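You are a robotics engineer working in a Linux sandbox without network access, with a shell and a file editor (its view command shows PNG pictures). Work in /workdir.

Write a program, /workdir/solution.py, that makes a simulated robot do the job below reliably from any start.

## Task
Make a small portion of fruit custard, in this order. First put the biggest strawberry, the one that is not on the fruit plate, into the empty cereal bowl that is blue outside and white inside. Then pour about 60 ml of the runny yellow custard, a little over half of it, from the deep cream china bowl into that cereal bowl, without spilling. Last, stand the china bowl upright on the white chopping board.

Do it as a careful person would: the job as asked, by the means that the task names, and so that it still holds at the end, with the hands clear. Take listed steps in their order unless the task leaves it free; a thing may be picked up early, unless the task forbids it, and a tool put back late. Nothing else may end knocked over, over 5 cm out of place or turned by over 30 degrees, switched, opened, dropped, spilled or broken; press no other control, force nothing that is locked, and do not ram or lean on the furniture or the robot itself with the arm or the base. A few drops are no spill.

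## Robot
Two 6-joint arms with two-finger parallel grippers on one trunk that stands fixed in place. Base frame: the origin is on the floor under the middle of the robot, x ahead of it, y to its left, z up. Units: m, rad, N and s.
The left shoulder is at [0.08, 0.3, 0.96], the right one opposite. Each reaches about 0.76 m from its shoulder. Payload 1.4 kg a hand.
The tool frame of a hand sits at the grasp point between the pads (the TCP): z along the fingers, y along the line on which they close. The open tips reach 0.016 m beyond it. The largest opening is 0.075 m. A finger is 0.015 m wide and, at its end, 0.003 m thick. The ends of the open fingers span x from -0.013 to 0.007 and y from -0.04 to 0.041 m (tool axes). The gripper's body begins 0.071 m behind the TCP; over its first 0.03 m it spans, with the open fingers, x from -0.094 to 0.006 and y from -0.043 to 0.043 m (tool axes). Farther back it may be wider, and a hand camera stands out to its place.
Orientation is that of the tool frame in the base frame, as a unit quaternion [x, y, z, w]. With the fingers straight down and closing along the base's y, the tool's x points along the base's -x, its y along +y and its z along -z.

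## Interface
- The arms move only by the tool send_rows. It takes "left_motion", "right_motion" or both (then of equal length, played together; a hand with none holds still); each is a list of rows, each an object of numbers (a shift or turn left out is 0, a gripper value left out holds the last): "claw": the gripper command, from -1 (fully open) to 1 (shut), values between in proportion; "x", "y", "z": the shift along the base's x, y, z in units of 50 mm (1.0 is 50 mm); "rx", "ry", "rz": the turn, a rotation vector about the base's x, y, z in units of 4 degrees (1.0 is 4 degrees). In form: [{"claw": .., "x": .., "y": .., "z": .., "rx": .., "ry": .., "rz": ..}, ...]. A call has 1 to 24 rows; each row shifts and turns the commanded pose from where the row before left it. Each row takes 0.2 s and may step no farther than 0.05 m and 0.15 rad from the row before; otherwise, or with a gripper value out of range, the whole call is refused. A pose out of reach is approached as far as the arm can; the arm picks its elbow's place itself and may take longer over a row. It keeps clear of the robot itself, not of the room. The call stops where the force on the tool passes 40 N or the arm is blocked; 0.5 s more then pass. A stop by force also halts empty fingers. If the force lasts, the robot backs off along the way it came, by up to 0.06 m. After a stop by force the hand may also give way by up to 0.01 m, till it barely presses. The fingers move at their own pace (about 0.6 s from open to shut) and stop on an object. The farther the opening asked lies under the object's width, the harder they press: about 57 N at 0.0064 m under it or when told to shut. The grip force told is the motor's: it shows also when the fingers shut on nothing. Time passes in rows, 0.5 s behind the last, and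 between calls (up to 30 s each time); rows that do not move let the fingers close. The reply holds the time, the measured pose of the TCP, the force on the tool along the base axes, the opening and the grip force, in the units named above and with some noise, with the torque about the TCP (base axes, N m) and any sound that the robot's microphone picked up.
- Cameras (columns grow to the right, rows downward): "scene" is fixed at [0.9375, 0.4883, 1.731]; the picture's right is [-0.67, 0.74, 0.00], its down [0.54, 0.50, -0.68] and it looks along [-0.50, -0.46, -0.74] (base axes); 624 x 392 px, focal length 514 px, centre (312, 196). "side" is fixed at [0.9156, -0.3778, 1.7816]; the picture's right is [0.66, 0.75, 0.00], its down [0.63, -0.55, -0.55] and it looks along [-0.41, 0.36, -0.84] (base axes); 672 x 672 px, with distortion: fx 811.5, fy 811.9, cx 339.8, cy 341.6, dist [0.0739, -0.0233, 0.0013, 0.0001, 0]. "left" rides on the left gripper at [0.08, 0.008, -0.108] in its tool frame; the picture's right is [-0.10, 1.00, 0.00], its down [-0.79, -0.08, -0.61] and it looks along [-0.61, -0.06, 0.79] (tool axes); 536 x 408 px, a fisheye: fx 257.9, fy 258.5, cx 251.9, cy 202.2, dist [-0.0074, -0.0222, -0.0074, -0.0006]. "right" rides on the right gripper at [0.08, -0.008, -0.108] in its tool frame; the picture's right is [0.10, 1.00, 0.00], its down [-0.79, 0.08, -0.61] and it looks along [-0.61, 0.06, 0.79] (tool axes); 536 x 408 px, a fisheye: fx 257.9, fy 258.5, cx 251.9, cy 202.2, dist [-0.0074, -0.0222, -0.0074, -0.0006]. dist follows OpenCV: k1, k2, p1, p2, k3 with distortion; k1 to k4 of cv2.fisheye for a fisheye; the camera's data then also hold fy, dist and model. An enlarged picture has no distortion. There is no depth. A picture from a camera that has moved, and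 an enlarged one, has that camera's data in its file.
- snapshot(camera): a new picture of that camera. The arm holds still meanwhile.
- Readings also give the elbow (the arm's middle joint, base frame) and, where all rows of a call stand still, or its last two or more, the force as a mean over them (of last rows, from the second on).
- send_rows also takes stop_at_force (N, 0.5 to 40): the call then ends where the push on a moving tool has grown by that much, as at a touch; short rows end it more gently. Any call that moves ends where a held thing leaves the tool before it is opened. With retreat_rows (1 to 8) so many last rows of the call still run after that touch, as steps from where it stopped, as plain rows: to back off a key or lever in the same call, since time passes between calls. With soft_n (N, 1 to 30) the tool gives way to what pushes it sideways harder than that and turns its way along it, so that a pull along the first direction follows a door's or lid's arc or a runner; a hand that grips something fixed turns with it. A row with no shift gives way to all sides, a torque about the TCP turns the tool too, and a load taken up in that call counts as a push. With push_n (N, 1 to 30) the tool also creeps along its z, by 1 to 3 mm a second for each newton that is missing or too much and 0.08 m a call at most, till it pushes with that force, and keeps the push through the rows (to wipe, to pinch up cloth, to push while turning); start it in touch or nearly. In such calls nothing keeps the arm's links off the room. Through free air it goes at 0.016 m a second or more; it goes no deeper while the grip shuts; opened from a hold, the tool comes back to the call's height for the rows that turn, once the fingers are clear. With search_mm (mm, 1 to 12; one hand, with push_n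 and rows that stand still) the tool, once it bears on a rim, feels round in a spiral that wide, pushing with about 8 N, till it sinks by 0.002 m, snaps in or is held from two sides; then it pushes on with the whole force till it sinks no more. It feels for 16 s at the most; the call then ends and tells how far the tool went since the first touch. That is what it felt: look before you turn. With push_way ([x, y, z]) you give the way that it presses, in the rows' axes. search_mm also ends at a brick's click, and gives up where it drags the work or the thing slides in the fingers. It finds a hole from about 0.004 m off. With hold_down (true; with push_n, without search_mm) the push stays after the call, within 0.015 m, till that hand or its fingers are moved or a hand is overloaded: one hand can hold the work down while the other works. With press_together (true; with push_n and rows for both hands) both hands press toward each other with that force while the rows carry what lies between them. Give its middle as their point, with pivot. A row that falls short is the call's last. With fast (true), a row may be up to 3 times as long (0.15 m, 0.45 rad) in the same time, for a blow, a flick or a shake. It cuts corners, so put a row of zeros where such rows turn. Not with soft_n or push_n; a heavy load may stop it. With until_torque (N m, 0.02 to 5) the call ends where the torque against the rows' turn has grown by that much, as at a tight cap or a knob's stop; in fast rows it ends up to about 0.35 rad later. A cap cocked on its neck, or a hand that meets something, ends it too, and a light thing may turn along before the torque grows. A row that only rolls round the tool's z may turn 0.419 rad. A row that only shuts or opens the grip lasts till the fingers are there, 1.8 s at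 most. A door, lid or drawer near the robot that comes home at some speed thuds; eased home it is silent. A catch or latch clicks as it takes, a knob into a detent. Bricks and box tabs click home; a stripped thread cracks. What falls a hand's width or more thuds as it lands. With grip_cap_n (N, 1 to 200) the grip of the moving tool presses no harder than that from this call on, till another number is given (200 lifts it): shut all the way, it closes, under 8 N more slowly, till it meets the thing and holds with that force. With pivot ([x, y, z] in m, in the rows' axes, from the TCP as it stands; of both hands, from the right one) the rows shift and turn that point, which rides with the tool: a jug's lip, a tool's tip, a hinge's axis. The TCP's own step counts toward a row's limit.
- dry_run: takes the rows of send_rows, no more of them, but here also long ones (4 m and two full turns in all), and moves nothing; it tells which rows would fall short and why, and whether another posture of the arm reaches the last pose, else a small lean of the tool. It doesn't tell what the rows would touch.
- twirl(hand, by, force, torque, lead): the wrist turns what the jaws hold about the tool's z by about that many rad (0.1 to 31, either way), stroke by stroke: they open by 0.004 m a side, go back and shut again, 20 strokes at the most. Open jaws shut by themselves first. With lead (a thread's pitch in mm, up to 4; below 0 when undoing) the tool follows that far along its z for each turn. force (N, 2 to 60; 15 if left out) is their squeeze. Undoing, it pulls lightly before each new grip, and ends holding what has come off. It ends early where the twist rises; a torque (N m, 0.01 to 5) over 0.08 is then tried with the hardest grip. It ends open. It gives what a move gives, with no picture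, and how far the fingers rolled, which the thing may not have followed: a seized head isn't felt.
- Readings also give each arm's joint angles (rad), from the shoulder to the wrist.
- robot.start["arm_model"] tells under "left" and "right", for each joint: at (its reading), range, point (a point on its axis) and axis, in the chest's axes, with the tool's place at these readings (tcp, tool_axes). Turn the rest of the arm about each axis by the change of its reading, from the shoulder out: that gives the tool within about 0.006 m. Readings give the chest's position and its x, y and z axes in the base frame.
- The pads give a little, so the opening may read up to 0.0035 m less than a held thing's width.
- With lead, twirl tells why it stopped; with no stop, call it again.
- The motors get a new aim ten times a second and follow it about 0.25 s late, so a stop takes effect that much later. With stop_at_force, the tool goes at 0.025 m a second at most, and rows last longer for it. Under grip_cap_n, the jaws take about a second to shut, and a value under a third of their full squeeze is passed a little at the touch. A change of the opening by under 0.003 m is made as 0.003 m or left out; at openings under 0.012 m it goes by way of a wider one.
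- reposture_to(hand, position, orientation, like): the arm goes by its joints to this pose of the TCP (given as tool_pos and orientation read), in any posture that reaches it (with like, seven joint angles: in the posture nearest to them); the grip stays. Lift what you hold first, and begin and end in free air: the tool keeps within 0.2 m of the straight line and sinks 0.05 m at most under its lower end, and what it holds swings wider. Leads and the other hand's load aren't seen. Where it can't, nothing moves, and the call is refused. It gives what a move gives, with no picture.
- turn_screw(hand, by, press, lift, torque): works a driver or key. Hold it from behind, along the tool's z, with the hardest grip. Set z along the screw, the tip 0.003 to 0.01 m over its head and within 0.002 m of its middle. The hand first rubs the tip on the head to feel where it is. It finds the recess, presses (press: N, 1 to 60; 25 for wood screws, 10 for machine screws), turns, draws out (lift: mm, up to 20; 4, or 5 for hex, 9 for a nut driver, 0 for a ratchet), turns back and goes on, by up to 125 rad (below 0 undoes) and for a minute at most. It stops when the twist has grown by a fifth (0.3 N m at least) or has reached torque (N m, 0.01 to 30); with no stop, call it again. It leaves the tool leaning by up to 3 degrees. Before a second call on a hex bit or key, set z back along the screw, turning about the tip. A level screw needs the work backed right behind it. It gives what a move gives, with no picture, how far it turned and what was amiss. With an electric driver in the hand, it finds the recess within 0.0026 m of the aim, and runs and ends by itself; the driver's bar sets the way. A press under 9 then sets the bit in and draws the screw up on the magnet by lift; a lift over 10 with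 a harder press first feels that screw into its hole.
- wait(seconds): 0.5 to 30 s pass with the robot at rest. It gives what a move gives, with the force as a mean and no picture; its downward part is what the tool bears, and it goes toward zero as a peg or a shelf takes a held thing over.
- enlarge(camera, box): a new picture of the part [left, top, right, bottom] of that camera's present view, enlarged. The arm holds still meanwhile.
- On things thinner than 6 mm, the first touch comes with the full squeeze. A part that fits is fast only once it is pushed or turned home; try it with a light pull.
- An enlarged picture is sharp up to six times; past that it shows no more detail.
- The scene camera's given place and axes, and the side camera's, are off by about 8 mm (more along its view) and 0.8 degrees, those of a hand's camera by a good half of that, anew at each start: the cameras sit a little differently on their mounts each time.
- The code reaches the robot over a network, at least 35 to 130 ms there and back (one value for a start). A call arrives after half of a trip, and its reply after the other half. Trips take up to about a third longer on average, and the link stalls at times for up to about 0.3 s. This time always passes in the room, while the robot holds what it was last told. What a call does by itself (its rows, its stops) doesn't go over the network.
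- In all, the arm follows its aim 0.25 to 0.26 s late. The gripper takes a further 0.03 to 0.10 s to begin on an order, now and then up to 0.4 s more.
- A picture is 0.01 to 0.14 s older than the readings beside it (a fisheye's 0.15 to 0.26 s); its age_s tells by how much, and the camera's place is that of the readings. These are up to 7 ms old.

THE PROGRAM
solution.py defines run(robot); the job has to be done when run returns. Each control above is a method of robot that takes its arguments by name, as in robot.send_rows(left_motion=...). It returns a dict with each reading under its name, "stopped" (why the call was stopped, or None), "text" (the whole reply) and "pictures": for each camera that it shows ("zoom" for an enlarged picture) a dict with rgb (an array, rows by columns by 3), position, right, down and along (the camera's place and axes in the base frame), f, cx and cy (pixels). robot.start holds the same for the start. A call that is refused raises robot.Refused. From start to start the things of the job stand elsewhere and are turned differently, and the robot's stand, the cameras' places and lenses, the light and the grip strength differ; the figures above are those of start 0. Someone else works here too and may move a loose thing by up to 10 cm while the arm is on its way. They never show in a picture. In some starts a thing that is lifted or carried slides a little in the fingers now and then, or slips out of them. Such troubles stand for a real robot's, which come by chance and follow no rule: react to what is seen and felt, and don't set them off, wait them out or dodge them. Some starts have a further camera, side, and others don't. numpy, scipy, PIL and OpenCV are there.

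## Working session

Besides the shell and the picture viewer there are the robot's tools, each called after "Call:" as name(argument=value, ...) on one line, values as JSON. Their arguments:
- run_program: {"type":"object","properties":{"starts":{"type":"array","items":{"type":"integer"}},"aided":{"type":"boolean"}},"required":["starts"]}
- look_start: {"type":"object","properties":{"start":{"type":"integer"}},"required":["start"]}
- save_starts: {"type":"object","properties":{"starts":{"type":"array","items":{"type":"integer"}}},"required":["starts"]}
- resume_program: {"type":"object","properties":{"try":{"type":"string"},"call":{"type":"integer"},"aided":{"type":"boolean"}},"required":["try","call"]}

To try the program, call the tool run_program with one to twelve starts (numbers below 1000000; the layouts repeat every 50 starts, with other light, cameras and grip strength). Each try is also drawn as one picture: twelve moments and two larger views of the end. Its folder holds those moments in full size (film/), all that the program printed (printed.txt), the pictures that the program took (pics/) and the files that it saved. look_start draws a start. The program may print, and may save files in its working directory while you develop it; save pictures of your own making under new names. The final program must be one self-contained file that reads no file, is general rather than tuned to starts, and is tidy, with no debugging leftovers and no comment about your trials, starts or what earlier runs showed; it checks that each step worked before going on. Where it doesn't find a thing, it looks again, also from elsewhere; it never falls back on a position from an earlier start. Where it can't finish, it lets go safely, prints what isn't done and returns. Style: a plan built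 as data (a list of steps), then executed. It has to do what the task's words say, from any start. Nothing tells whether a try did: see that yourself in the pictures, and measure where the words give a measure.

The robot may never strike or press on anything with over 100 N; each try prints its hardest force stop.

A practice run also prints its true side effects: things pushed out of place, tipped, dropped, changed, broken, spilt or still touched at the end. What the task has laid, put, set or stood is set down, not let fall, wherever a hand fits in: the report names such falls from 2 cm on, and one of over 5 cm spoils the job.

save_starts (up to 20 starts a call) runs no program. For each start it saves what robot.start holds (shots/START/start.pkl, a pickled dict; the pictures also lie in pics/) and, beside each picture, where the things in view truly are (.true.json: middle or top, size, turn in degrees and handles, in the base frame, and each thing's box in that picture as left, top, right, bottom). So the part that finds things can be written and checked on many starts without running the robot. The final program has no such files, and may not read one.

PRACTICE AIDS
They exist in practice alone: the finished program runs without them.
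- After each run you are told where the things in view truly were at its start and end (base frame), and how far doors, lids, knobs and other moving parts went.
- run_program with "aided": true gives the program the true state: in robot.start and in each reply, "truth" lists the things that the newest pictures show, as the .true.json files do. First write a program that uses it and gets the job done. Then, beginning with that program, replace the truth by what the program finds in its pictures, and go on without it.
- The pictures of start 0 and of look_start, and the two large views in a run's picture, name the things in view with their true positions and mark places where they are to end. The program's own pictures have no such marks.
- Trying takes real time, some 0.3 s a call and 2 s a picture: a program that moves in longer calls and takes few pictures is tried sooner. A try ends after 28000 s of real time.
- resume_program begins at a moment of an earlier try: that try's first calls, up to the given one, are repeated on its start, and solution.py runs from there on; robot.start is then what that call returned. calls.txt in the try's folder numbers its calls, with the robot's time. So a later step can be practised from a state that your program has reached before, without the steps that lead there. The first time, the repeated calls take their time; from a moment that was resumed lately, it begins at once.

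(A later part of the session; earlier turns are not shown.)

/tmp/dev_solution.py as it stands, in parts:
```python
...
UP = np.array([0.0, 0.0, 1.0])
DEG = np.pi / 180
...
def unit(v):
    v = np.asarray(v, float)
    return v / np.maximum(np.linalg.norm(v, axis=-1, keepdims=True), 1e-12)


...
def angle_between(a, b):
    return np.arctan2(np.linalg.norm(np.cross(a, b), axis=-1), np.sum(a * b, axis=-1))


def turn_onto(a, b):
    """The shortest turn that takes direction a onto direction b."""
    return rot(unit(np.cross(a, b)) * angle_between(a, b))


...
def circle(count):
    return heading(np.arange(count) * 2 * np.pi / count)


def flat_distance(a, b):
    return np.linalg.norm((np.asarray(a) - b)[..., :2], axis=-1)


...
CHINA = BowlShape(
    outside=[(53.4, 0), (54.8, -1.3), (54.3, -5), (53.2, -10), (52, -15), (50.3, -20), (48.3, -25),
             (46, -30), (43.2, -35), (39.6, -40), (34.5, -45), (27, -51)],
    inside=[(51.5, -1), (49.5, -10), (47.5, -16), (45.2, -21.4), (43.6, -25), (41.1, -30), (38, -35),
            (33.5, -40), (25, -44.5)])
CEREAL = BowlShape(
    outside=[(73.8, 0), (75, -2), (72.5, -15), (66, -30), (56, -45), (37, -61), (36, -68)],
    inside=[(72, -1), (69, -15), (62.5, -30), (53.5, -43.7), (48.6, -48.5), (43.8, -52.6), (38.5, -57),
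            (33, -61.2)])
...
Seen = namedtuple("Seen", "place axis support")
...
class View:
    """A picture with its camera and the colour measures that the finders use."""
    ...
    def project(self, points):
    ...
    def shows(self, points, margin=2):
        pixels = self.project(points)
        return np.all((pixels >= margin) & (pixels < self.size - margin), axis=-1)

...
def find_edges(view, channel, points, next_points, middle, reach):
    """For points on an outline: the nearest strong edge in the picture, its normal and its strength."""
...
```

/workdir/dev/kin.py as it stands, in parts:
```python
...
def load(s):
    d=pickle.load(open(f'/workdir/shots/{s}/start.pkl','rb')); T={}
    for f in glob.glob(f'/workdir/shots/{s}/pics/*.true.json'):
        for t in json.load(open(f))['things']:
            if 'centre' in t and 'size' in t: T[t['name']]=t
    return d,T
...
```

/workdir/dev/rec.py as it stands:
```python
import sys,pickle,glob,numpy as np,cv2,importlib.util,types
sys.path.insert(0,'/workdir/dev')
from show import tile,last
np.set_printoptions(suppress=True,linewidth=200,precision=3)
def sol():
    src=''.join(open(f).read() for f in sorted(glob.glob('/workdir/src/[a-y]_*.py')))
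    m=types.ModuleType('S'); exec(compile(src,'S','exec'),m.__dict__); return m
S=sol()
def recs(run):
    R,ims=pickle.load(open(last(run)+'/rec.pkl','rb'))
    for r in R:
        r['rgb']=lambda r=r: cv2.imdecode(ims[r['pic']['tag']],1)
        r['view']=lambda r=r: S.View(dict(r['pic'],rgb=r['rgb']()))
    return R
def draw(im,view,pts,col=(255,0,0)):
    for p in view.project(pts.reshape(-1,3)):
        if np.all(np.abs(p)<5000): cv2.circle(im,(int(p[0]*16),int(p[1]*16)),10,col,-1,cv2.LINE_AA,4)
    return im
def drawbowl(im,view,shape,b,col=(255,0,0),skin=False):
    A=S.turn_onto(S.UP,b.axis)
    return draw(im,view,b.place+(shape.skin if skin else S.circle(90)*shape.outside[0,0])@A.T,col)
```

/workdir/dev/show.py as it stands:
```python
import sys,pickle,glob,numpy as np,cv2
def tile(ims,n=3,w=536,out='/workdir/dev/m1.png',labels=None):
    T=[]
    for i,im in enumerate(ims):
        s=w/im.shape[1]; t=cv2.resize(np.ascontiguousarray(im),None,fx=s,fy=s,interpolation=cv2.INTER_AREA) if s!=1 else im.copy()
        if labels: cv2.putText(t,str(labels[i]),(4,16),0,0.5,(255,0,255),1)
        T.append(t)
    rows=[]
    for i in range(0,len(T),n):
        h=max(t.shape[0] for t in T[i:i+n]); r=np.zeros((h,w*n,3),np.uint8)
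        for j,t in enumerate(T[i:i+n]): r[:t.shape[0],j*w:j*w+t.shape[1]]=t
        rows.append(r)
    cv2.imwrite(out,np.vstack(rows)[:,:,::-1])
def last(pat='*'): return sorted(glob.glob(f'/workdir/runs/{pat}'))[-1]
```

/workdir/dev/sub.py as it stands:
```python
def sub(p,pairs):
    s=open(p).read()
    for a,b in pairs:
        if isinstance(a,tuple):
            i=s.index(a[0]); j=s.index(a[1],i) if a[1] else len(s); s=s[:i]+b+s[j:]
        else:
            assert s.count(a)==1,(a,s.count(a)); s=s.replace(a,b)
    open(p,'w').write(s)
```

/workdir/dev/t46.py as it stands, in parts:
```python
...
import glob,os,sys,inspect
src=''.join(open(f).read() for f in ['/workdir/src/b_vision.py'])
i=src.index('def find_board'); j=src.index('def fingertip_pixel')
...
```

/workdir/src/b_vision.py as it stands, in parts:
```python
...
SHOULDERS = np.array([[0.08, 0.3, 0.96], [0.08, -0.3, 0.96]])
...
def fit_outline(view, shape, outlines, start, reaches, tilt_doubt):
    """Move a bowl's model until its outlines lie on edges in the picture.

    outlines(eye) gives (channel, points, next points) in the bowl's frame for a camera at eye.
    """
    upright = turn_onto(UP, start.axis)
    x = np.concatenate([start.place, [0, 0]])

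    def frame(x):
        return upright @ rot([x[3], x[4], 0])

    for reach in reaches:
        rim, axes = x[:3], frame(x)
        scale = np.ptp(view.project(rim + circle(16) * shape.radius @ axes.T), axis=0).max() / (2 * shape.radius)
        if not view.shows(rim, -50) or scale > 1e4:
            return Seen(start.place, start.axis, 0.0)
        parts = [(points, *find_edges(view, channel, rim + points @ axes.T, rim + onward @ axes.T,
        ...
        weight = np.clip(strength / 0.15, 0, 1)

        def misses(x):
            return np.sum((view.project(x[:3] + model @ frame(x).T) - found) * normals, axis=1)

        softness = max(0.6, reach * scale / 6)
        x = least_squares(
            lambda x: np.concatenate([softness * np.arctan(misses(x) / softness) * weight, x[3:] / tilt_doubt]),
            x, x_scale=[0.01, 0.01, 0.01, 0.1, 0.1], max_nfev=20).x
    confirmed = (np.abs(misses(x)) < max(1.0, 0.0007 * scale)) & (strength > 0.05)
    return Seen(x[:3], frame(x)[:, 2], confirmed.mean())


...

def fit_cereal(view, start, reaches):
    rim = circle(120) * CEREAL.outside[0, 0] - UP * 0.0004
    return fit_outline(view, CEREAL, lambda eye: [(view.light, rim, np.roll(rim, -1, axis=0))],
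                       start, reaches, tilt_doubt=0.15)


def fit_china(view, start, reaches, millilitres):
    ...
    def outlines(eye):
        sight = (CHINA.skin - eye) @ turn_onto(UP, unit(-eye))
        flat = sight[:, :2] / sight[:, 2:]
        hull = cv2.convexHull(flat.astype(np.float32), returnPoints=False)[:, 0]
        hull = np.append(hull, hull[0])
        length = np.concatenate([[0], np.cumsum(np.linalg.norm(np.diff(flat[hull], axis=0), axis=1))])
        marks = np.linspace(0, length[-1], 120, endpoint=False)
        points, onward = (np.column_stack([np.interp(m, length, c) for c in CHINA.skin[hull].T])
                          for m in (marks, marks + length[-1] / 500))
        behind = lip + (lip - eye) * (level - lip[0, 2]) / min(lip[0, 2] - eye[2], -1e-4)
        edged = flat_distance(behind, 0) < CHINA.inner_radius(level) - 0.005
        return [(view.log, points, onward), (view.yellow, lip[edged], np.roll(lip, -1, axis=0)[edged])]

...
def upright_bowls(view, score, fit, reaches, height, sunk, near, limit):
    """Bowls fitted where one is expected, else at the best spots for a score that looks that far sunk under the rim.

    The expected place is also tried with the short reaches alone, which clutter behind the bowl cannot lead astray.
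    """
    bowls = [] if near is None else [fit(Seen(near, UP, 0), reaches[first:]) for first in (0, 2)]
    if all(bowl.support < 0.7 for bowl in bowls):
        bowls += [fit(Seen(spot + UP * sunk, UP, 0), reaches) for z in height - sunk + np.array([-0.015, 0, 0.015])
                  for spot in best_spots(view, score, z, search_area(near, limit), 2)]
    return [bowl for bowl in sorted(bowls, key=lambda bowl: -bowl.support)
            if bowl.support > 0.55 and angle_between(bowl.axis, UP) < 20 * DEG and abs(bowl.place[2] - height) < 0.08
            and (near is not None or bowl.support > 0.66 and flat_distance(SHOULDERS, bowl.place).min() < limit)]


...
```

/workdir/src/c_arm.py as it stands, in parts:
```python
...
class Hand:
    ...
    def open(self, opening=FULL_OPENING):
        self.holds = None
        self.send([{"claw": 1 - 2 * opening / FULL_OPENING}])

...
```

```bash
cd /workdir && grep -v "fit_\|level_by" runs/042_start558811/log.txt | cut -c1-175 | sed -n '76,200p' | grep -v "find_china\|settle" | cut -c1-150 | tail -52; python - <<'E'
import sys; sys.path.insert(0,'dev')
from rec import *
R=[r for r in recs('042_start558811') if r['f']=='find_cereal' and ('right' in r['pic']['tag'] or 'left' in r['pic']['tag'])]
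print([(r['pic']['tag'],r['out'] is not None) for r in R])
sel=[r for r in R if r['pic']['tag'][:3] in('010','014','018','033')]+[r for r in R if 'left' in r['pic']['tag'] and r['out'] is None][:2]
ims=[]
for r in sel:
    im=r['rgb']().copy(); v=r['view']()
    if r['out']: drawbowl(im,v,S.CEREAL,S.Seen(*r['out']))
    ims.append(im)
tile(ims,3,480,labels=[r['pic']['tag'] for r in sel])
E
```

```text
 104.1      find_cereal 104_right [1316.9 593.3 938.0] tilt 7.3 sup 0.65 err [592.9 576.3 -30.0] truetilt 0
 106.7    MOVED cereal bowl [-5.0 -7.0 6.0] call 105 send_rows hand [0.6783, -0.0739, 0.9547]
 110.2    MOVED cereal bowl [1.0 -1.0 -6.0] call 106 send_rows hand [0.3535, -0.3065, 0.9613]
 110.2    MOVED china [-1.0 -60.0 0.0] call 106 send_rows hand [0.3535, -0.3065, 0.9613]
 111.4   swing (calls 106-107) right at [363.4 -301.2 1175.6] dq [-0.01  0.    0.    0.01 -0.   -0.01]
 112.6   shut (calls 108-108) left at [647.9 130.7 1152.4] width 0.0000 force 0.1 TRUE big straw [463.0 7.0 918.0] tilt 0 TRUE china [612.0 -274.0 926
 122.1   swing (calls 109-110) left at [617.8 690.9 1155.0] dq [ 0.01 -0.02  0.05 -0.05  0.01  0.03]
 122.1      find_cereal 111_left [1164.9 561.4 982.4] tilt 9.7 sup 0.60 err [444.9 552.4 14.4] truetilt 0
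 123.5    ! call 112 None ['left hand out of reach, approached as far as the arm can: row 2 (row 2: the arm is stretched; short by 0.009 m and 0.0 rad
 124.6   shut (calls 113-113) left at [618.8 692.3 1089.2] width 0.0000 force 0.0 TRUE big straw [463.0 7.0 918.0] tilt 0 TRUE china [612.0 -274.0 926
 126.0   swing (calls 114-114) left at [616.0 668.8 1075.7] dq [-0.    0.    0.   -0.03  0.    0.02]
 126.0      find_cereal 115_left [1205.1 529.2 963.5] tilt 0.8 sup 0.60 err [485.1 520.2 -4.5] truetilt 0
 126.0      find_cereal 117_left [1194.6 531.2 955.1] tilt 2.0 sup 0.60 err [474.6 522.2 -12.9] truetilt 0
 126.0      find_cereal 119_left [1203.4 529.9 966.5] tilt 0.4 sup 0.66 err [483.4 520.9 -1.5] truetilt 0
 126.0   before open [364.0 -301.4 1176.4] w 0.0381  TRUE big straw [463.0 7.0 918.0] tilt 0  TRUE china [612.0 -274.0 926.0] tilt 0  TRUE cereal bowl
 129.0   swing (calls 122-122) right at [364.2 -300.5 1177.5] dq [-0.   -0.    0.    0.01 -0.   -0.  ]
 130.2    ! call 123 None ['left hand out of reach, approached as far as the arm can: row 2 (row 2: the arm is stretched; short by 0.017 m and 0.0 rad
 131.3   shut (calls 124-124) left at [612.1 665.2 1094.2] width 0.0000 force 0.2 TRUE big straw [463.0 7.0 918.0] tilt 0 TRUE china [612.0 -274.0 926
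 132.6   swing (calls 125-125) left at [641.9 623.9 1084.3] dq [-0.    0.04 -0.05  0.01 -0.01  0.02]
 132.6      find_cereal 126_left None
 132.6      find_cereal 127_scene [723.2 17.6 981.1] tilt 0.7 sup 1.00 err [3.2 8.6 13.1] truetilt 0
 134.3    ! call 128 None ['left hand out of reach, approached as far as the arm can: row 2 (row 2: the arm is stretched; short by 0.016 m and 0.0 rad
 135.5   shut (calls 129-129) left at [638.0 619.3 1107.6] width 0.0000 force 0.1 TRUE big straw [463.0 7.0 918.0] tilt 0 TRUE china [612.0 -274.0 926
 139.5   swing (calls 130-130) left at [671.7 116.8 1056.5] dq [-0.    0.04 -0.05  0.03 -0.    0.  ]
 139.5      find_cereal 131_left None
 139.5      find_cereal 132_scene [723.3 17.6 981.3] tilt 0.7 sup 0.99 err [3.3 8.6 13.3] truetilt 0
 139.5      find_cereal 133_left None
 139.5      find_cereal 134_scene [723.3 17.6 981.3] tilt 0.7 sup 1.00 err [3.3 8.6 13.3] truetilt 0
 139.5      find_cereal 135_left None
 139.5      find_cereal 136_scene [723.3 17.6 981.3] tilt 0.7 sup 1.00 err [3.3 8.6 13.3] truetilt 0
 139.5   before open [364.6 -300.4 1177.9] w 0.0381  TRUE big straw [463.0 7.0 918.0] tilt 0  TRUE china [612.0 -274.0 926.0] tilt 0  TRUE cereal bowl
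 143.5     rim_grip_pose [709.9 -56.1 958.0] pitch 54 roll 16 rel [-8.0 -69.5 -10.0]
 146.8    ! call 138 stopped in row 13 (right hand): the force on the tool passed its limit at 40 N (the readings are from after the stop); the comman
 148.8   X swing Trouble('the right arm was stopped: stopped in row 13 (right hand): the force on the tool passed its limit at 40 N (the readings are 
 151.8    ! call 140 None ['stops so far: 1, the hardest at 40 N']
 151.8   swing (calls 140-140) right at [369.4 -300.4 1176.5] dq [-0.    0.01 -0.01  0.    0.    0.  ]
 151.8      find_cereal 141_left None
 151.8      find_cereal 142_scene [723.2 17.6 981.2] tilt 0.7 sup 1.00 err [3.2 8.6 13.2] truetilt 0
 151.8      find_cereal 143_left None
 151.8      find_cereal 144_scene [723.2 17.6 981.3] tilt 0.7 sup 1.00 err [3.2 8.6 13.3] truetilt 0
 151.8      find_cereal 145_left None
 151.8      find_cereal 146_scene [723.2 17.6 981.2] tilt 0.7 sup 1.00 err [3.2 8.6 13.2] truetilt 0
 151.8      find_cereal 147_left None
 151.8      find_cereal 148_scene [723.3 17.6 981.3] tilt 0.7 sup 1.00 err [3.3 8.6 13.3] truetilt 0
 151.8 STEP result False
 151.8 STEP clear the hands call 148
 156.6    ! call 149 None ['stops so far: 1, the hardest at 40 N']
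 156.6   swing (calls 149-149) right at [366.4 -299.2 1176.6] dq [-0.  0. -0.  0. -0. -0.]
 161.8    ! call 150 None ['stops so far: 1, the hardest at 40 N']
 161.8   swing (calls 150-150) left at [370.1 298.1 937.6] dq [ 0.    0.01 -0.   -0.01 -0.   -0.01]
 161.8 STEP result True
 161.8 cpu 25
[('007_right', True), ('010_right', True), ('014_right', True), ('018_right', True), ('022_right', True), ('026_right', True), ('029_right', True), ('033_right', True), ('040_left', True), ('045_right', True), ('048_right', True), ('052_right', True), ('056_right', True), ('061_right', True), ('064_right', True), ('067_right', True), ('071_right', True), ('074_left', True), ('079_right', True), ('083_right', True), ('086_right', False), ('090_right', True), ('094_right', True), ('098_right', True), ('101_right', True), ('104_right', True), ('111_left', True), ('115_left', True), ('117_left', True), ('119_left', True), ('126_left', False), ('131_left', False), ('133_left', False), ('135_left', False), ('141_left', False), ('143_left', False), ('145_left', False), ('147_left', False)]
```

View /workdir/dev/m1.png

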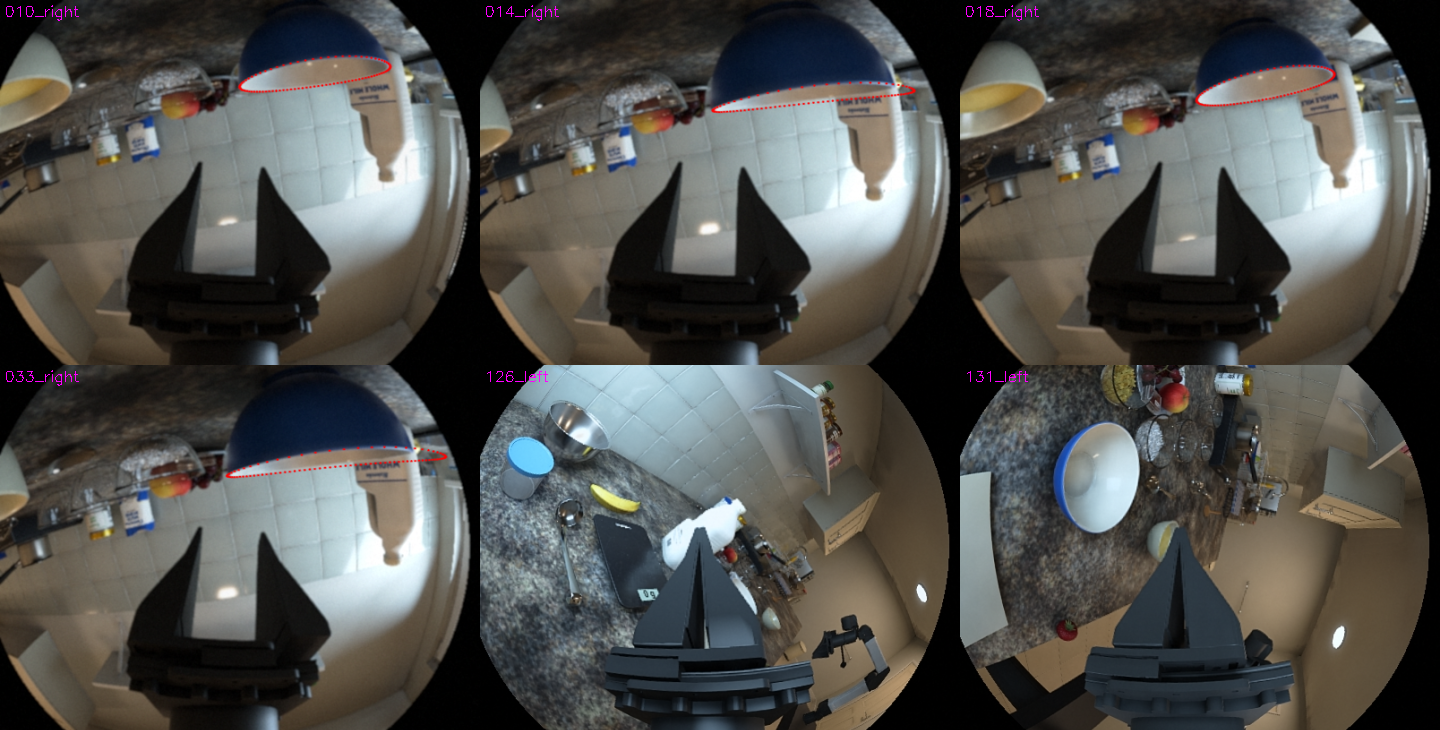

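```bash
cd /workdir
python - <<'E'
import re,glob,numpy as np
np.set_printoptions(suppress=True,precision=1,linewidth=200)
for side in('left','right'):
    rows=[]
    for f in sorted(glob.glob('/workdir/runs/0[34]*/log.txt')+glob.glob('/workdir/runs/02[6-9]*/log.txt')):
        if '558811' in f: continue
        for l in open(f):
            m=re.search(r'level_by.* %s lean \[(.*?)\] shift \[(.*?)\]'%side,l)
            if m:
                a=np.array(m.group(1).split(),float); s=np.array(m.group(2).split(),float)
                rows.append((np.linalg.norm(a),s[2],np.hypot(*s[:2]),f.split('/')[-2]))
    A=np.array([r[:3] for r in rows])
    print(side,len(A)); print(np.percentile(A,[0,1,50,90,99,100],axis=0).T)
    print(sorted({(round(r[0]),r[3]) for r in rows})[-5:]); print(sorted({(round(abs(r[1])),r[3]) for r in rows})[-5:])
E
cat > dev/t72.py <<'E'
# collect recorded cereal/china finder calls into one light index
import sys; sys.path.insert(0,'dev')
from rec import *
import os
def each(f,pats=('02[6-9]*','0[3-9]*'),cam=None):
    for d in sorted(sum((glob.glob('/workdir/runs/'+p) for p in pats),[])):
        if not os.path.exists(d+'/rec.pkl'): continue
        for r in recs(os.path.basename(d)):
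            if r['f']==f and (cam is None or any(c in r['pic']['tag'] for c in cam)): r['run']=os.path.basename(d); yield r
if __name__=='__main__':
    rows=[]
    for r in each('find_cereal',cam=('right',)):
        if r['out'] is None: print('None',r['run'],r['pic']['tag']); continue
        e=np.array(r['pic']['position'])-r['out'][0]
        rows.append((np.degrees(np.arcsin(e[2]/np.linalg.norm(e))),r['out'][2],np.linalg.norm(e)))
    A=np.array(rows)
    for lo,hi in((-9,6),(6,10),(10,15),(15,20),(20,30),(30,45),(45,90)):
        k=(A[:,0]>=lo)&(A[:,0]<hi)
        if k.any(): print(lo,hi,k.sum(),'support pct',np.percentile(A[k,1],[0,10,50,90]),'dist',np.median(A[k,2]))
E
python dev/t72.py
```

```text
left 923
[[  0.2   0.4   2.9   4.4   5.5  12. ]
 [-53.6 -27.6  -9.5  -0.5  11.5  40.4]
 [  0.    0.    7.2  17.2  25.5  26.7]]
[(6, '033_start70000'), (6, '041_start40620'), (7, '026_start1701'), (9, '029_start5417'), (12, '027_start2409')]
[(28, '038_start671326'), (35, '027_start2708'), (40, '029_start5417'), (45, '026_start1600'), (54, '026_start1701')]
right 578
[[  0.    0.    2.7   6.6   8.4   9.5]
 [-26.4 -24.8  -0.1   7.9  21.9  23.7]
 [  0.    0.    0.    0.    0.    0. ]]
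[(8, '042_start129360'), (8, '042_start695509'), (9, '027_start2607'), (9, '042_start68857'), (10, '027_start2607')]
[(25, '041_start40620'), (25, '042_start16738'), (26, '026_start1438'), (26, '030_start5720'), (26, '042_start16738')]
None 027_start2106 006_right
None 027_start2106 010_right
None 027_start2106 014_right
None 027_start2106 018_right
None 027_start2106 022_right
None 027_start2106 026_right
None 027_start2106 030_right
None 042_start558811 086_right
-9 6 12 support pct [0.558 0.577 0.637 0.675] dist 0.16903527731335322
6 10 27 support pct [0.575 0.61  0.758 0.895] dist 0.19021899706315692
10 15 44 support pct [0.733 0.822 0.908 0.967] dist 0.21859174682535515
15 20 35 support pct [0.667 0.753 0.842 0.923] dist 0.18211000927457593
20 30 60 support pct [0.675 0.756 0.904 0.992] dist 0.18970025719608588
30 45 14 support pct [0.842 0.861 0.908 0.998] dist 0.20225591312143676
```

```bash
cd /workdir && cat > dev/t73.py <<'E'
import sys; sys.path.insert(0,'dev')
from t72 import *
P=S.CEREAL.outside
zs=np.arange(0,-0.0681,-0.001); rs=np.interp(zs,P[::-1,1],P[::-1,0])
rows=[]
for r in each('find_cereal',cam=('right',)):
    if r['out'] is None or r['out'][2]<0.9: continue
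    b=S.Seen(*r['out']); v=r['view'](); A=S.turn_onto(S.UP,b.axis); eye=(v.position-b.place)@A
    if np.degrees(np.arcsin(eye[2]/np.linalg.norm(eye)))>28: continue
    skin=np.concatenate([S.circle(180)*a+S.UP*z for a,z in zip(rs,zs)])
    sight=(skin-eye)@S.turn_onto(S.UP,S.unit(-eye)); flat=sight[:,:2]/sight[:,2:]
    hull=cv2.convexHull(flat.astype(np.float32),returnPoints=False)[:,0]; hull=np.append(hull,hull[0])
    L=np.concatenate([[0],np.cumsum(np.linalg.norm(np.diff(flat[hull],axis=0),axis=1))]); m=np.linspace(0,L[-1],160,endpoint=False)
    p,q=(np.column_stack([np.interp(x,L,c) for c in skin[hull].T]) for x in (m,m+L[-1]/300))
    W=b.place+p@A.T
    for name,ch in (('blue',v.blue),('log',v.log)):
        found,n,st=S.find_edges(v,ch,W,b.place+q@A.T,b.place+p.mean(0)@A.T,6)
        px=np.sum((found-v.project(W))*n,axis=1); mm=px*np.linalg.norm(W-v.position,axis=1)/v.focal[0]*1000
        ok=v.shows(W,8)
        rows+=[(name,z,a,s) for z,a,s in zip(p[ok,2]*1000,mm[ok],st[ok])]
for name in('blue','log'):
    A=np.array([r[1:] for r in rows if r[0]==name]); print(name)
    for z in range(-3,-70,-5):
        k=(A[:,0]<=z)&(A[:,0]>z-5)
        if k.sum()>5: print('  ',z,k.sum(),'mm',np.percentile(A[k,1],[10,50,90]).round(1),'strength',np.percentile(A[k,2],[10,50]).round(2))
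E
python dev/t73.py
```

```text
blue
   -3 272 mm [-1.2 -0.1  0.8] strength [0.11 0.2 ]
   -8 262 mm [-1.6 -0.4  0.3] strength [0.13 0.22]
   -13 539 mm [-1.3 -0.4  0.5] strength [0.15 0.22]
   -18 267 mm [-1.3 -0.1  1. ] strength [0.17 0.23]
   -23 260 mm [-1.  -0.1  1.2] strength [0.15 0.25]
   -28 595 mm [-1.2 -0.2  1.2] strength [0.12 0.24]
   -33 222 mm [-1.3 -0.2  1.2] strength [0.12 0.23]
   -38 202 mm [-1.7 -0.2  1.4] strength [0.13 0.19]
   -43 531 mm [-2.1 -0.2  1.4] strength [0.13 0.21]
   -48 137 mm [-3.5 -1.4  0.4] strength [0.12 0.18]
   -53 149 mm [-4.6 -2.5  0. ] strength [0.11 0.17]
   -58 118 mm [-5.4 -3.3  0.4] strength [0.09 0.15]
   -63 111 mm [-1.6 -0.8  0. ] strength [0.08 0.15]
   -68 527 mm [-1.6 -0.9  0.2] strength [0.2  0.33]
log
   -3 272 mm [-3.6 -1.8  0.2] strength [0.3  0.54]
   -8 262 mm [-3.7 -2.2  0.7] strength [0.22 0.46]
   -13 539 mm [-2.9 -0.5  0.5] strength [0.2  0.37]
   -18 267 mm [-1.7 -0.1  0.7] strength [0.2  0.38]
   -23 260 mm [-1.3 -0.   0.9] strength [0.18 0.39]
   -28 595 mm [-1.2 -0.2  1. ] strength [0.16 0.26]
   -33 222 mm [-1.2 -0.2  1. ] strength [0.16 0.36]
   -38 202 mm [-1.6 -0.3  1.2] strength [0.16 0.33]
   -43 531 mm [-1.8 -0.3  1.1] strength [0.16 0.27]
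   -48 137 mm [-2.9 -1.5  0.5] strength [0.18 0.29]
   -53 149 mm [-3.7 -2.4  0.3] strength [0.17 0.25]
   -58 118 mm [-5.2 -3.4  0.6] strength [0.15 0.22]
   -63 111 mm [-4.5 -1.7  2.4] strength [0.13 0.2 ]
   -68 527 mm [-2.2 -1.3  0.3] strength [0.24 0.41]
```

```bash
cd /workdir && cp -r src dev/src_ctx8_before && python - <<'E'
import sys; sys.path.insert(0,'dev')
from sub import sub
sub('src/b_vision.py',[
('''    outlines(eye) gives (channel, points, next points) in the bowl's frame for a camera at eye.
    """
    upright = turn_onto(UP, start.axis)
    x = np.concatenate([start.place, [0, 0]])
''','''    outlines(eye) gives (channel, points, next points) in the bowl's frame for a camera at eye.
    The tilt is bounded, since a rim looks the same when it is tilted over to the other side of the camera.
    """
    upright = turn_onto(UP, start.axis)
    x, limits = np.concatenate([start.place, [0, 0]]), np.array([np.inf] * 3 + [0.4] * 2)
'''),
("x, x_scale=[0.01, 0.01, 0.01, 0.1, 0.1], max_nfev=20).x","x, x_scale=[0.01, 0.01, 0.01, 0.1, 0.1], bounds=(-limits, limits), max_nfev=20).x"),
('''def fit_cereal(view, start, reaches):
    rim = circle(120) * CEREAL.outside[0, 0] - UP * 0.0004
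    return fit_outline(view, CEREAL, lambda eye: [(view.light, rim, np.roll(rim, -1, axis=0))],
                       start, reaches, tilt_doubt=0.15)
''','''def silhouette(shape, eye):
    """Points along the outline that a bowl shows to a camera at eye, and points just after them."""
    sight = (shape.skin - eye) @ turn_onto(UP, unit(-eye))
    flat = sight[:, :2] / sight[:, 2:]
    hull = cv2.convexHull(flat.astype(np.float32), returnPoints=False)[:, 0]
    hull = np.append(hull, hull[0])
    length = np.concatenate([[0], np.cumsum(np.linalg.norm(np.diff(flat[hull], axis=0), axis=1))])
    marks = np.linspace(0, length[-1], 120, endpoint=False)
    return [np.column_stack([np.interp(m, length, c) for c in shape.skin[hull].T])
            for m in (marks, marks + length[-1] / 500)]


def fit_cereal(view, start, reaches):
    """Fit the cereal bowl by its white rim and, where it is seen from the side, by its blue flanks."""
    rim = circle(120) * CEREAL.outside[0, 0] - UP * 0.0004

    def outlines(eye):
        points, onward = silhouette(CEREAL, eye)
        flanks = (-0.047 < points[:, 2]) & (points[:, 2] < -0.004) & (angle_between(eye, UP) > 60 * DEG)
        return [(view.light, rim, np.roll(rim, -1, axis=0)), (view.blue, points[flanks], onward[flanks])]

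    return fit_outline(view, CEREAL, outlines, start, reaches, tilt_doubt=0.15)
'''),
('''        sight = (CHINA.skin - eye) @ turn_onto(UP, unit(-eye))
        flat = sight[:, :2] / sight[:, 2:]
        hull = cv2.convexHull(flat.astype(np.float32), returnPoints=False)[:, 0]
        hull = np.append(hull, hull[0])
        length = np.concatenate([[0], np.cumsum(np.linalg.norm(np.diff(flat[hull], axis=0), axis=1))])
        marks = np.linspace(0, length[-1], 120, endpoint=False)
        points, onward = (np.column_stack([np.interp(m, length, c) for c in CHINA.skin[hull].T])
                          for m in (marks, marks + length[-1] / 500))
''',''),
("return [(view.log, points, onward), (view.yellow","return [(view.log, *silhouette(CHINA, eye)), (view.yellow"),
('''    bowls = [] if near is None else [fit(Seen(near, UP, 0), reaches[first:]) for first in (0, 2)]
    if all(bowl.support < 0.7 for bowl in bowls):
''','''    def plausible(bowl):
        in_place = (bowl.support > 0.66 and flat_distance(SHOULDERS, bowl.place).min() < limit if near is None
                    else bowl.support > 0.55 and flat_distance(bowl.place, near) < 0.18)
        return in_place and angle_between(bowl.axis, UP) < 20 * DEG and abs(bowl.place[2] - height) < 0.08

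    bowls = [] if near is None else [fit(Seen(near, UP, 0), reaches[first:]) for first in (0, 2)]
    if all(bowl.support < 0.7 for bowl in filter(plausible, bowls)):
'''),
('''    return [bowl for bowl in sorted(bowls, key=lambda bowl: -bowl.support)
            if bowl.support > 0.55 and angle_between(bowl.axis, UP) < 20 * DEG and abs(bowl.place[2] - height) < 0.08
            and (near is not None or bowl.support > 0.66 and flat_distance(SHOULDERS, bowl.place).min() < limit)]
''','''    return sorted(filter(plausible, bowls), key=lambda bowl: -bowl.support)
'''),
])
E
cat > dev/t74.py <<'E'
# regression of the bowl finders against recorded results: t74.py finder cams stride
import sys; sys.path.insert(0,'dev')
from t72 import *
import time
f=sys.argv[1]; cams=sys.argv[2].split(','); stride=int(sys.argv[3]); pats=sys.argv[4].split(',') if len(sys.argv)>4 else ('02[6-9]*','0[3-9]*')
rows=[]; t0=time.time()
for i,r in enumerate(each(f,pats,cams)):
    if i%stride and r['out'] is not None and r['out'][2]>0.7: continue
    v=r['view'](); b=getattr(S,f)(v,*r['args']); o=r['out'] and S.Seen(*r['out'])
    t=r['truth'][0]; t=None if t is None else t+S.UP*(0.034 if f=='find_cereal' else 0.025)
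    d=lambda b: 'None' if b is None else 'err %s tilt %.1f sup %.2f'%(((b.place-t)*1000).round() if t is not None else '',S.angle_between(b.axis,S.UP)/S.DEG,b.support)
    if (b is None)!=(o is None) or b is not None and (np.linalg.norm(b.place-o.place)>0.004 or S.angle_between(b.axis,o.axis)>2*S.DEG): print(r['run'][:3],r['run'][9:],r['pic']['tag'],'OLD',d(o),'NEW',d(b),flush=True)
    if b is not None and o is not None: rows.append((np.linalg.norm(b.place-o.place)*1000,S.angle_between(b.axis,o.axis)/S.DEG,b.support-o.support))
print(len(rows),'pct 10/50/90 of (mm, deg, dsupport)',np.percentile(rows,[10,50,90],axis=0).T.round(2).tolist(),'%.0fs'%(time.time()-t0))
E
python dev/t74.py find_cereal right 1
```

```text
026 1802 053_right OLD err [-9.  6.  1.] tilt 1.0 sup 0.67 NEW err [-3.  7. -2.] tilt 0.1 sup 0.71
027 2106 035_right OLD err [ -0.  -3. -15.] tilt 3.7 sup 0.68 NEW None
027 2311 011_right OLD err [ 1. -2.  1.] tilt 0.4 sup 0.76 NEW err [ 8. -3.  0.] tilt 0.3 sup 0.70
028 3111 016_right OLD err [-0.  4.  7.] tilt 6.4 sup 0.76 NEW err [9. 5. 5.] tilt 6.3 sup 0.79
028 3111 022_right OLD err [ 2. -3.  1.] tilt 0.3 sup 0.59 NEW err [10. -4. -1.] tilt 0.8 sup 0.58
033 180561 021_right OLD err [-28.  -3.   5.] tilt 1.0 sup 0.67 NEW err [10. -3.  2.] tilt 0.4 sup 0.60
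033 180561 030_right OLD err [1. 0. 2.] tilt 0.5 sup 0.68 NEW err [7. 0. 0.] tilt 0.4 sup 0.66
034 180561 006_right OLD err [0. 4. 8.] tilt 6.1 sup 0.82 NEW err [8. 5. 7.] tilt 5.9 sup 0.82
034 180561 012_right OLD err [-5. -3.  2.] tilt 0.8 sup 0.68 NEW err [ 9. -4. -1.] tilt 0.5 sup 0.66
034 571275 007_right OLD err [-8.  5. 17.] tilt 3.0 sup 0.78 NEW err [ 1.  6. 15.] tilt 3.3 sup 0.86
041 15073 024_right OLD err [-3. -6.  4.] tilt 2.8 sup 0.71 NEW err [ 3. -6.  1.] tilt 2.6 sup 0.85
042 558811 014_right OLD err [-12.  -2.   3.] tilt 1.0 sup 0.62 NEW err [ 9. -3.  0.] tilt 0.4 sup 0.60
042 558811 022_right OLD err [-18.  -1.   2.] tilt 1.2 sup 0.62 NEW err [ 8. -2. -1.] tilt 0.2 sup 0.61
042 558811 033_right OLD err [-27.  -2.   2.] tilt 1.3 sup 0.57 NEW err [ 6. -3. -1.] tilt 0.9 sup 0.58
042 558811 048_right OLD err [-15.   0.   2.] tilt 0.9 sup 0.64 NEW err [8. 1. 1.] tilt 0.8 sup 0.60
042 558811 056_right OLD err [-16.  -4.   2.] tilt 0.7 sup 0.59 NEW err [ 9. -2.  1.] tilt 0.9 sup 0.57
042 558811 067_right OLD err [-25.  -1.   3.] tilt 1.0 sup 0.63 NEW err [ 7. -3.  1.] tilt 1.0 sup 0.58
042 558811 086_right OLD None NEW err [ 8. -1.  1.] tilt 0.6 sup 0.57
042 558811 090_right OLD err [ 1. -1.  2.] tilt 0.3 sup 0.71 NEW err [ 7. -1.  1.] tilt 0.3 sup 0.75
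042 558811 094_right OLD err [-31.   2.   5.] tilt 1.7 sup 0.62 NEW err [ 6. -1. -1.] tilt 0.1 sup 0.65
042 558811 104_right OLD err [593. 576. -30.] tilt 7.3 sup 0.65 NEW err [ 9. -2.  4.] tilt 1.4 sup 0.56
191 pct 10/50/90 of (mm, deg, dsupport) [[0.04, 0.4, 3.37], [0.01, 0.08, 0.48], [-0.15, -0.06, 0.01]] 42s
```

```bash
cd /workdir && cat > dev/t75.py <<'E'
import sys; sys.path.insert(0,'dev')
from t72 import *
R=[]
for r in each('find_cereal',cam=('right',)):
    e=np.array(r['pic']['position'])-r['args'][0]
    if np.degrees(np.arcsin(e[2]/np.linalg.norm(e)))<30:
        R.append((r['run'],r['pic']['tag'],dict(r['pic'],rgb=r['rgb']()),r['args'][0],r['out'],r['truth'][0]))
pickle.dump(R,open('/tmp/shallow.pkl','wb')); print(len(R))
E
python dev/t75.py; cat > dev/t76.py <<'E'
import sys; sys.path.insert(0,'dev')
from rec import *
R=pickle.load(open('/tmp/shallow.pkl','rb'))
res={'rim_near':[],'rim_far':[],'flank':[]}
sel=[r for r in R if r[0][4:] in('start558811','start180561','start2106','start3111') ]
ims=[];lab=[]
for run,tag,pic,near,out,t in sel:
    if (run[:3],tag[:3]) not in(('042','033'),('042','104'),('033','021'),('027','035'),('028','022'),('027','010')): continue
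    v=S.View(pic); b=S.fit_cereal(v,S.Seen(near,S.UP,0),(0.016,0.010,0.005,0.003,0.002))
    A=S.turn_onto(S.UP,b.axis); eye=(v.position-b.place)@A
    im=cv2.resize(pic['rgb'],None,fx=3,fy=3,interpolation=cv2.INTER_CUBIC)
    rim=S.circle(120)*S.CEREAL.outside[0,0]-S.UP*0.0004; p,q=S.silhouette(S.CEREAL,eye); k=(p[:,2]>-0.047)&(p[:,2]<-0.004)
    for ch,P,Q in((v.light,rim,np.roll(rim,-1,0)),(v.blue,p[k],q[k])):
        W=b.place+P@A.T; f,n,st=S.find_edges(v,ch,W,b.place+Q@A.T,b.place+P.mean(0)@A.T,3)
        m=np.sum((v.project(W)-f)*n,axis=1)
        for w,mm,s in zip(v.project(W),m,st): cv2.circle(im,tuple(int(x) for x in (w+0.5)*3),2,(255,0,0) if s<0.05 else (0,255,0) if abs(mm)<1.1 else (255,255,0),-1)
    c=(v.project(b.place)*3).astype(int); x0=max(c[0]-400,0); ims.append(im[max(c[1]-300,0):c[1]+100,x0:x0+800]); lab.append('%s %s %.2f'%(run,tag,b.support))
tile(ims,2,700,labels=lab)
E
python dev/t76.py
```

```text
185
```

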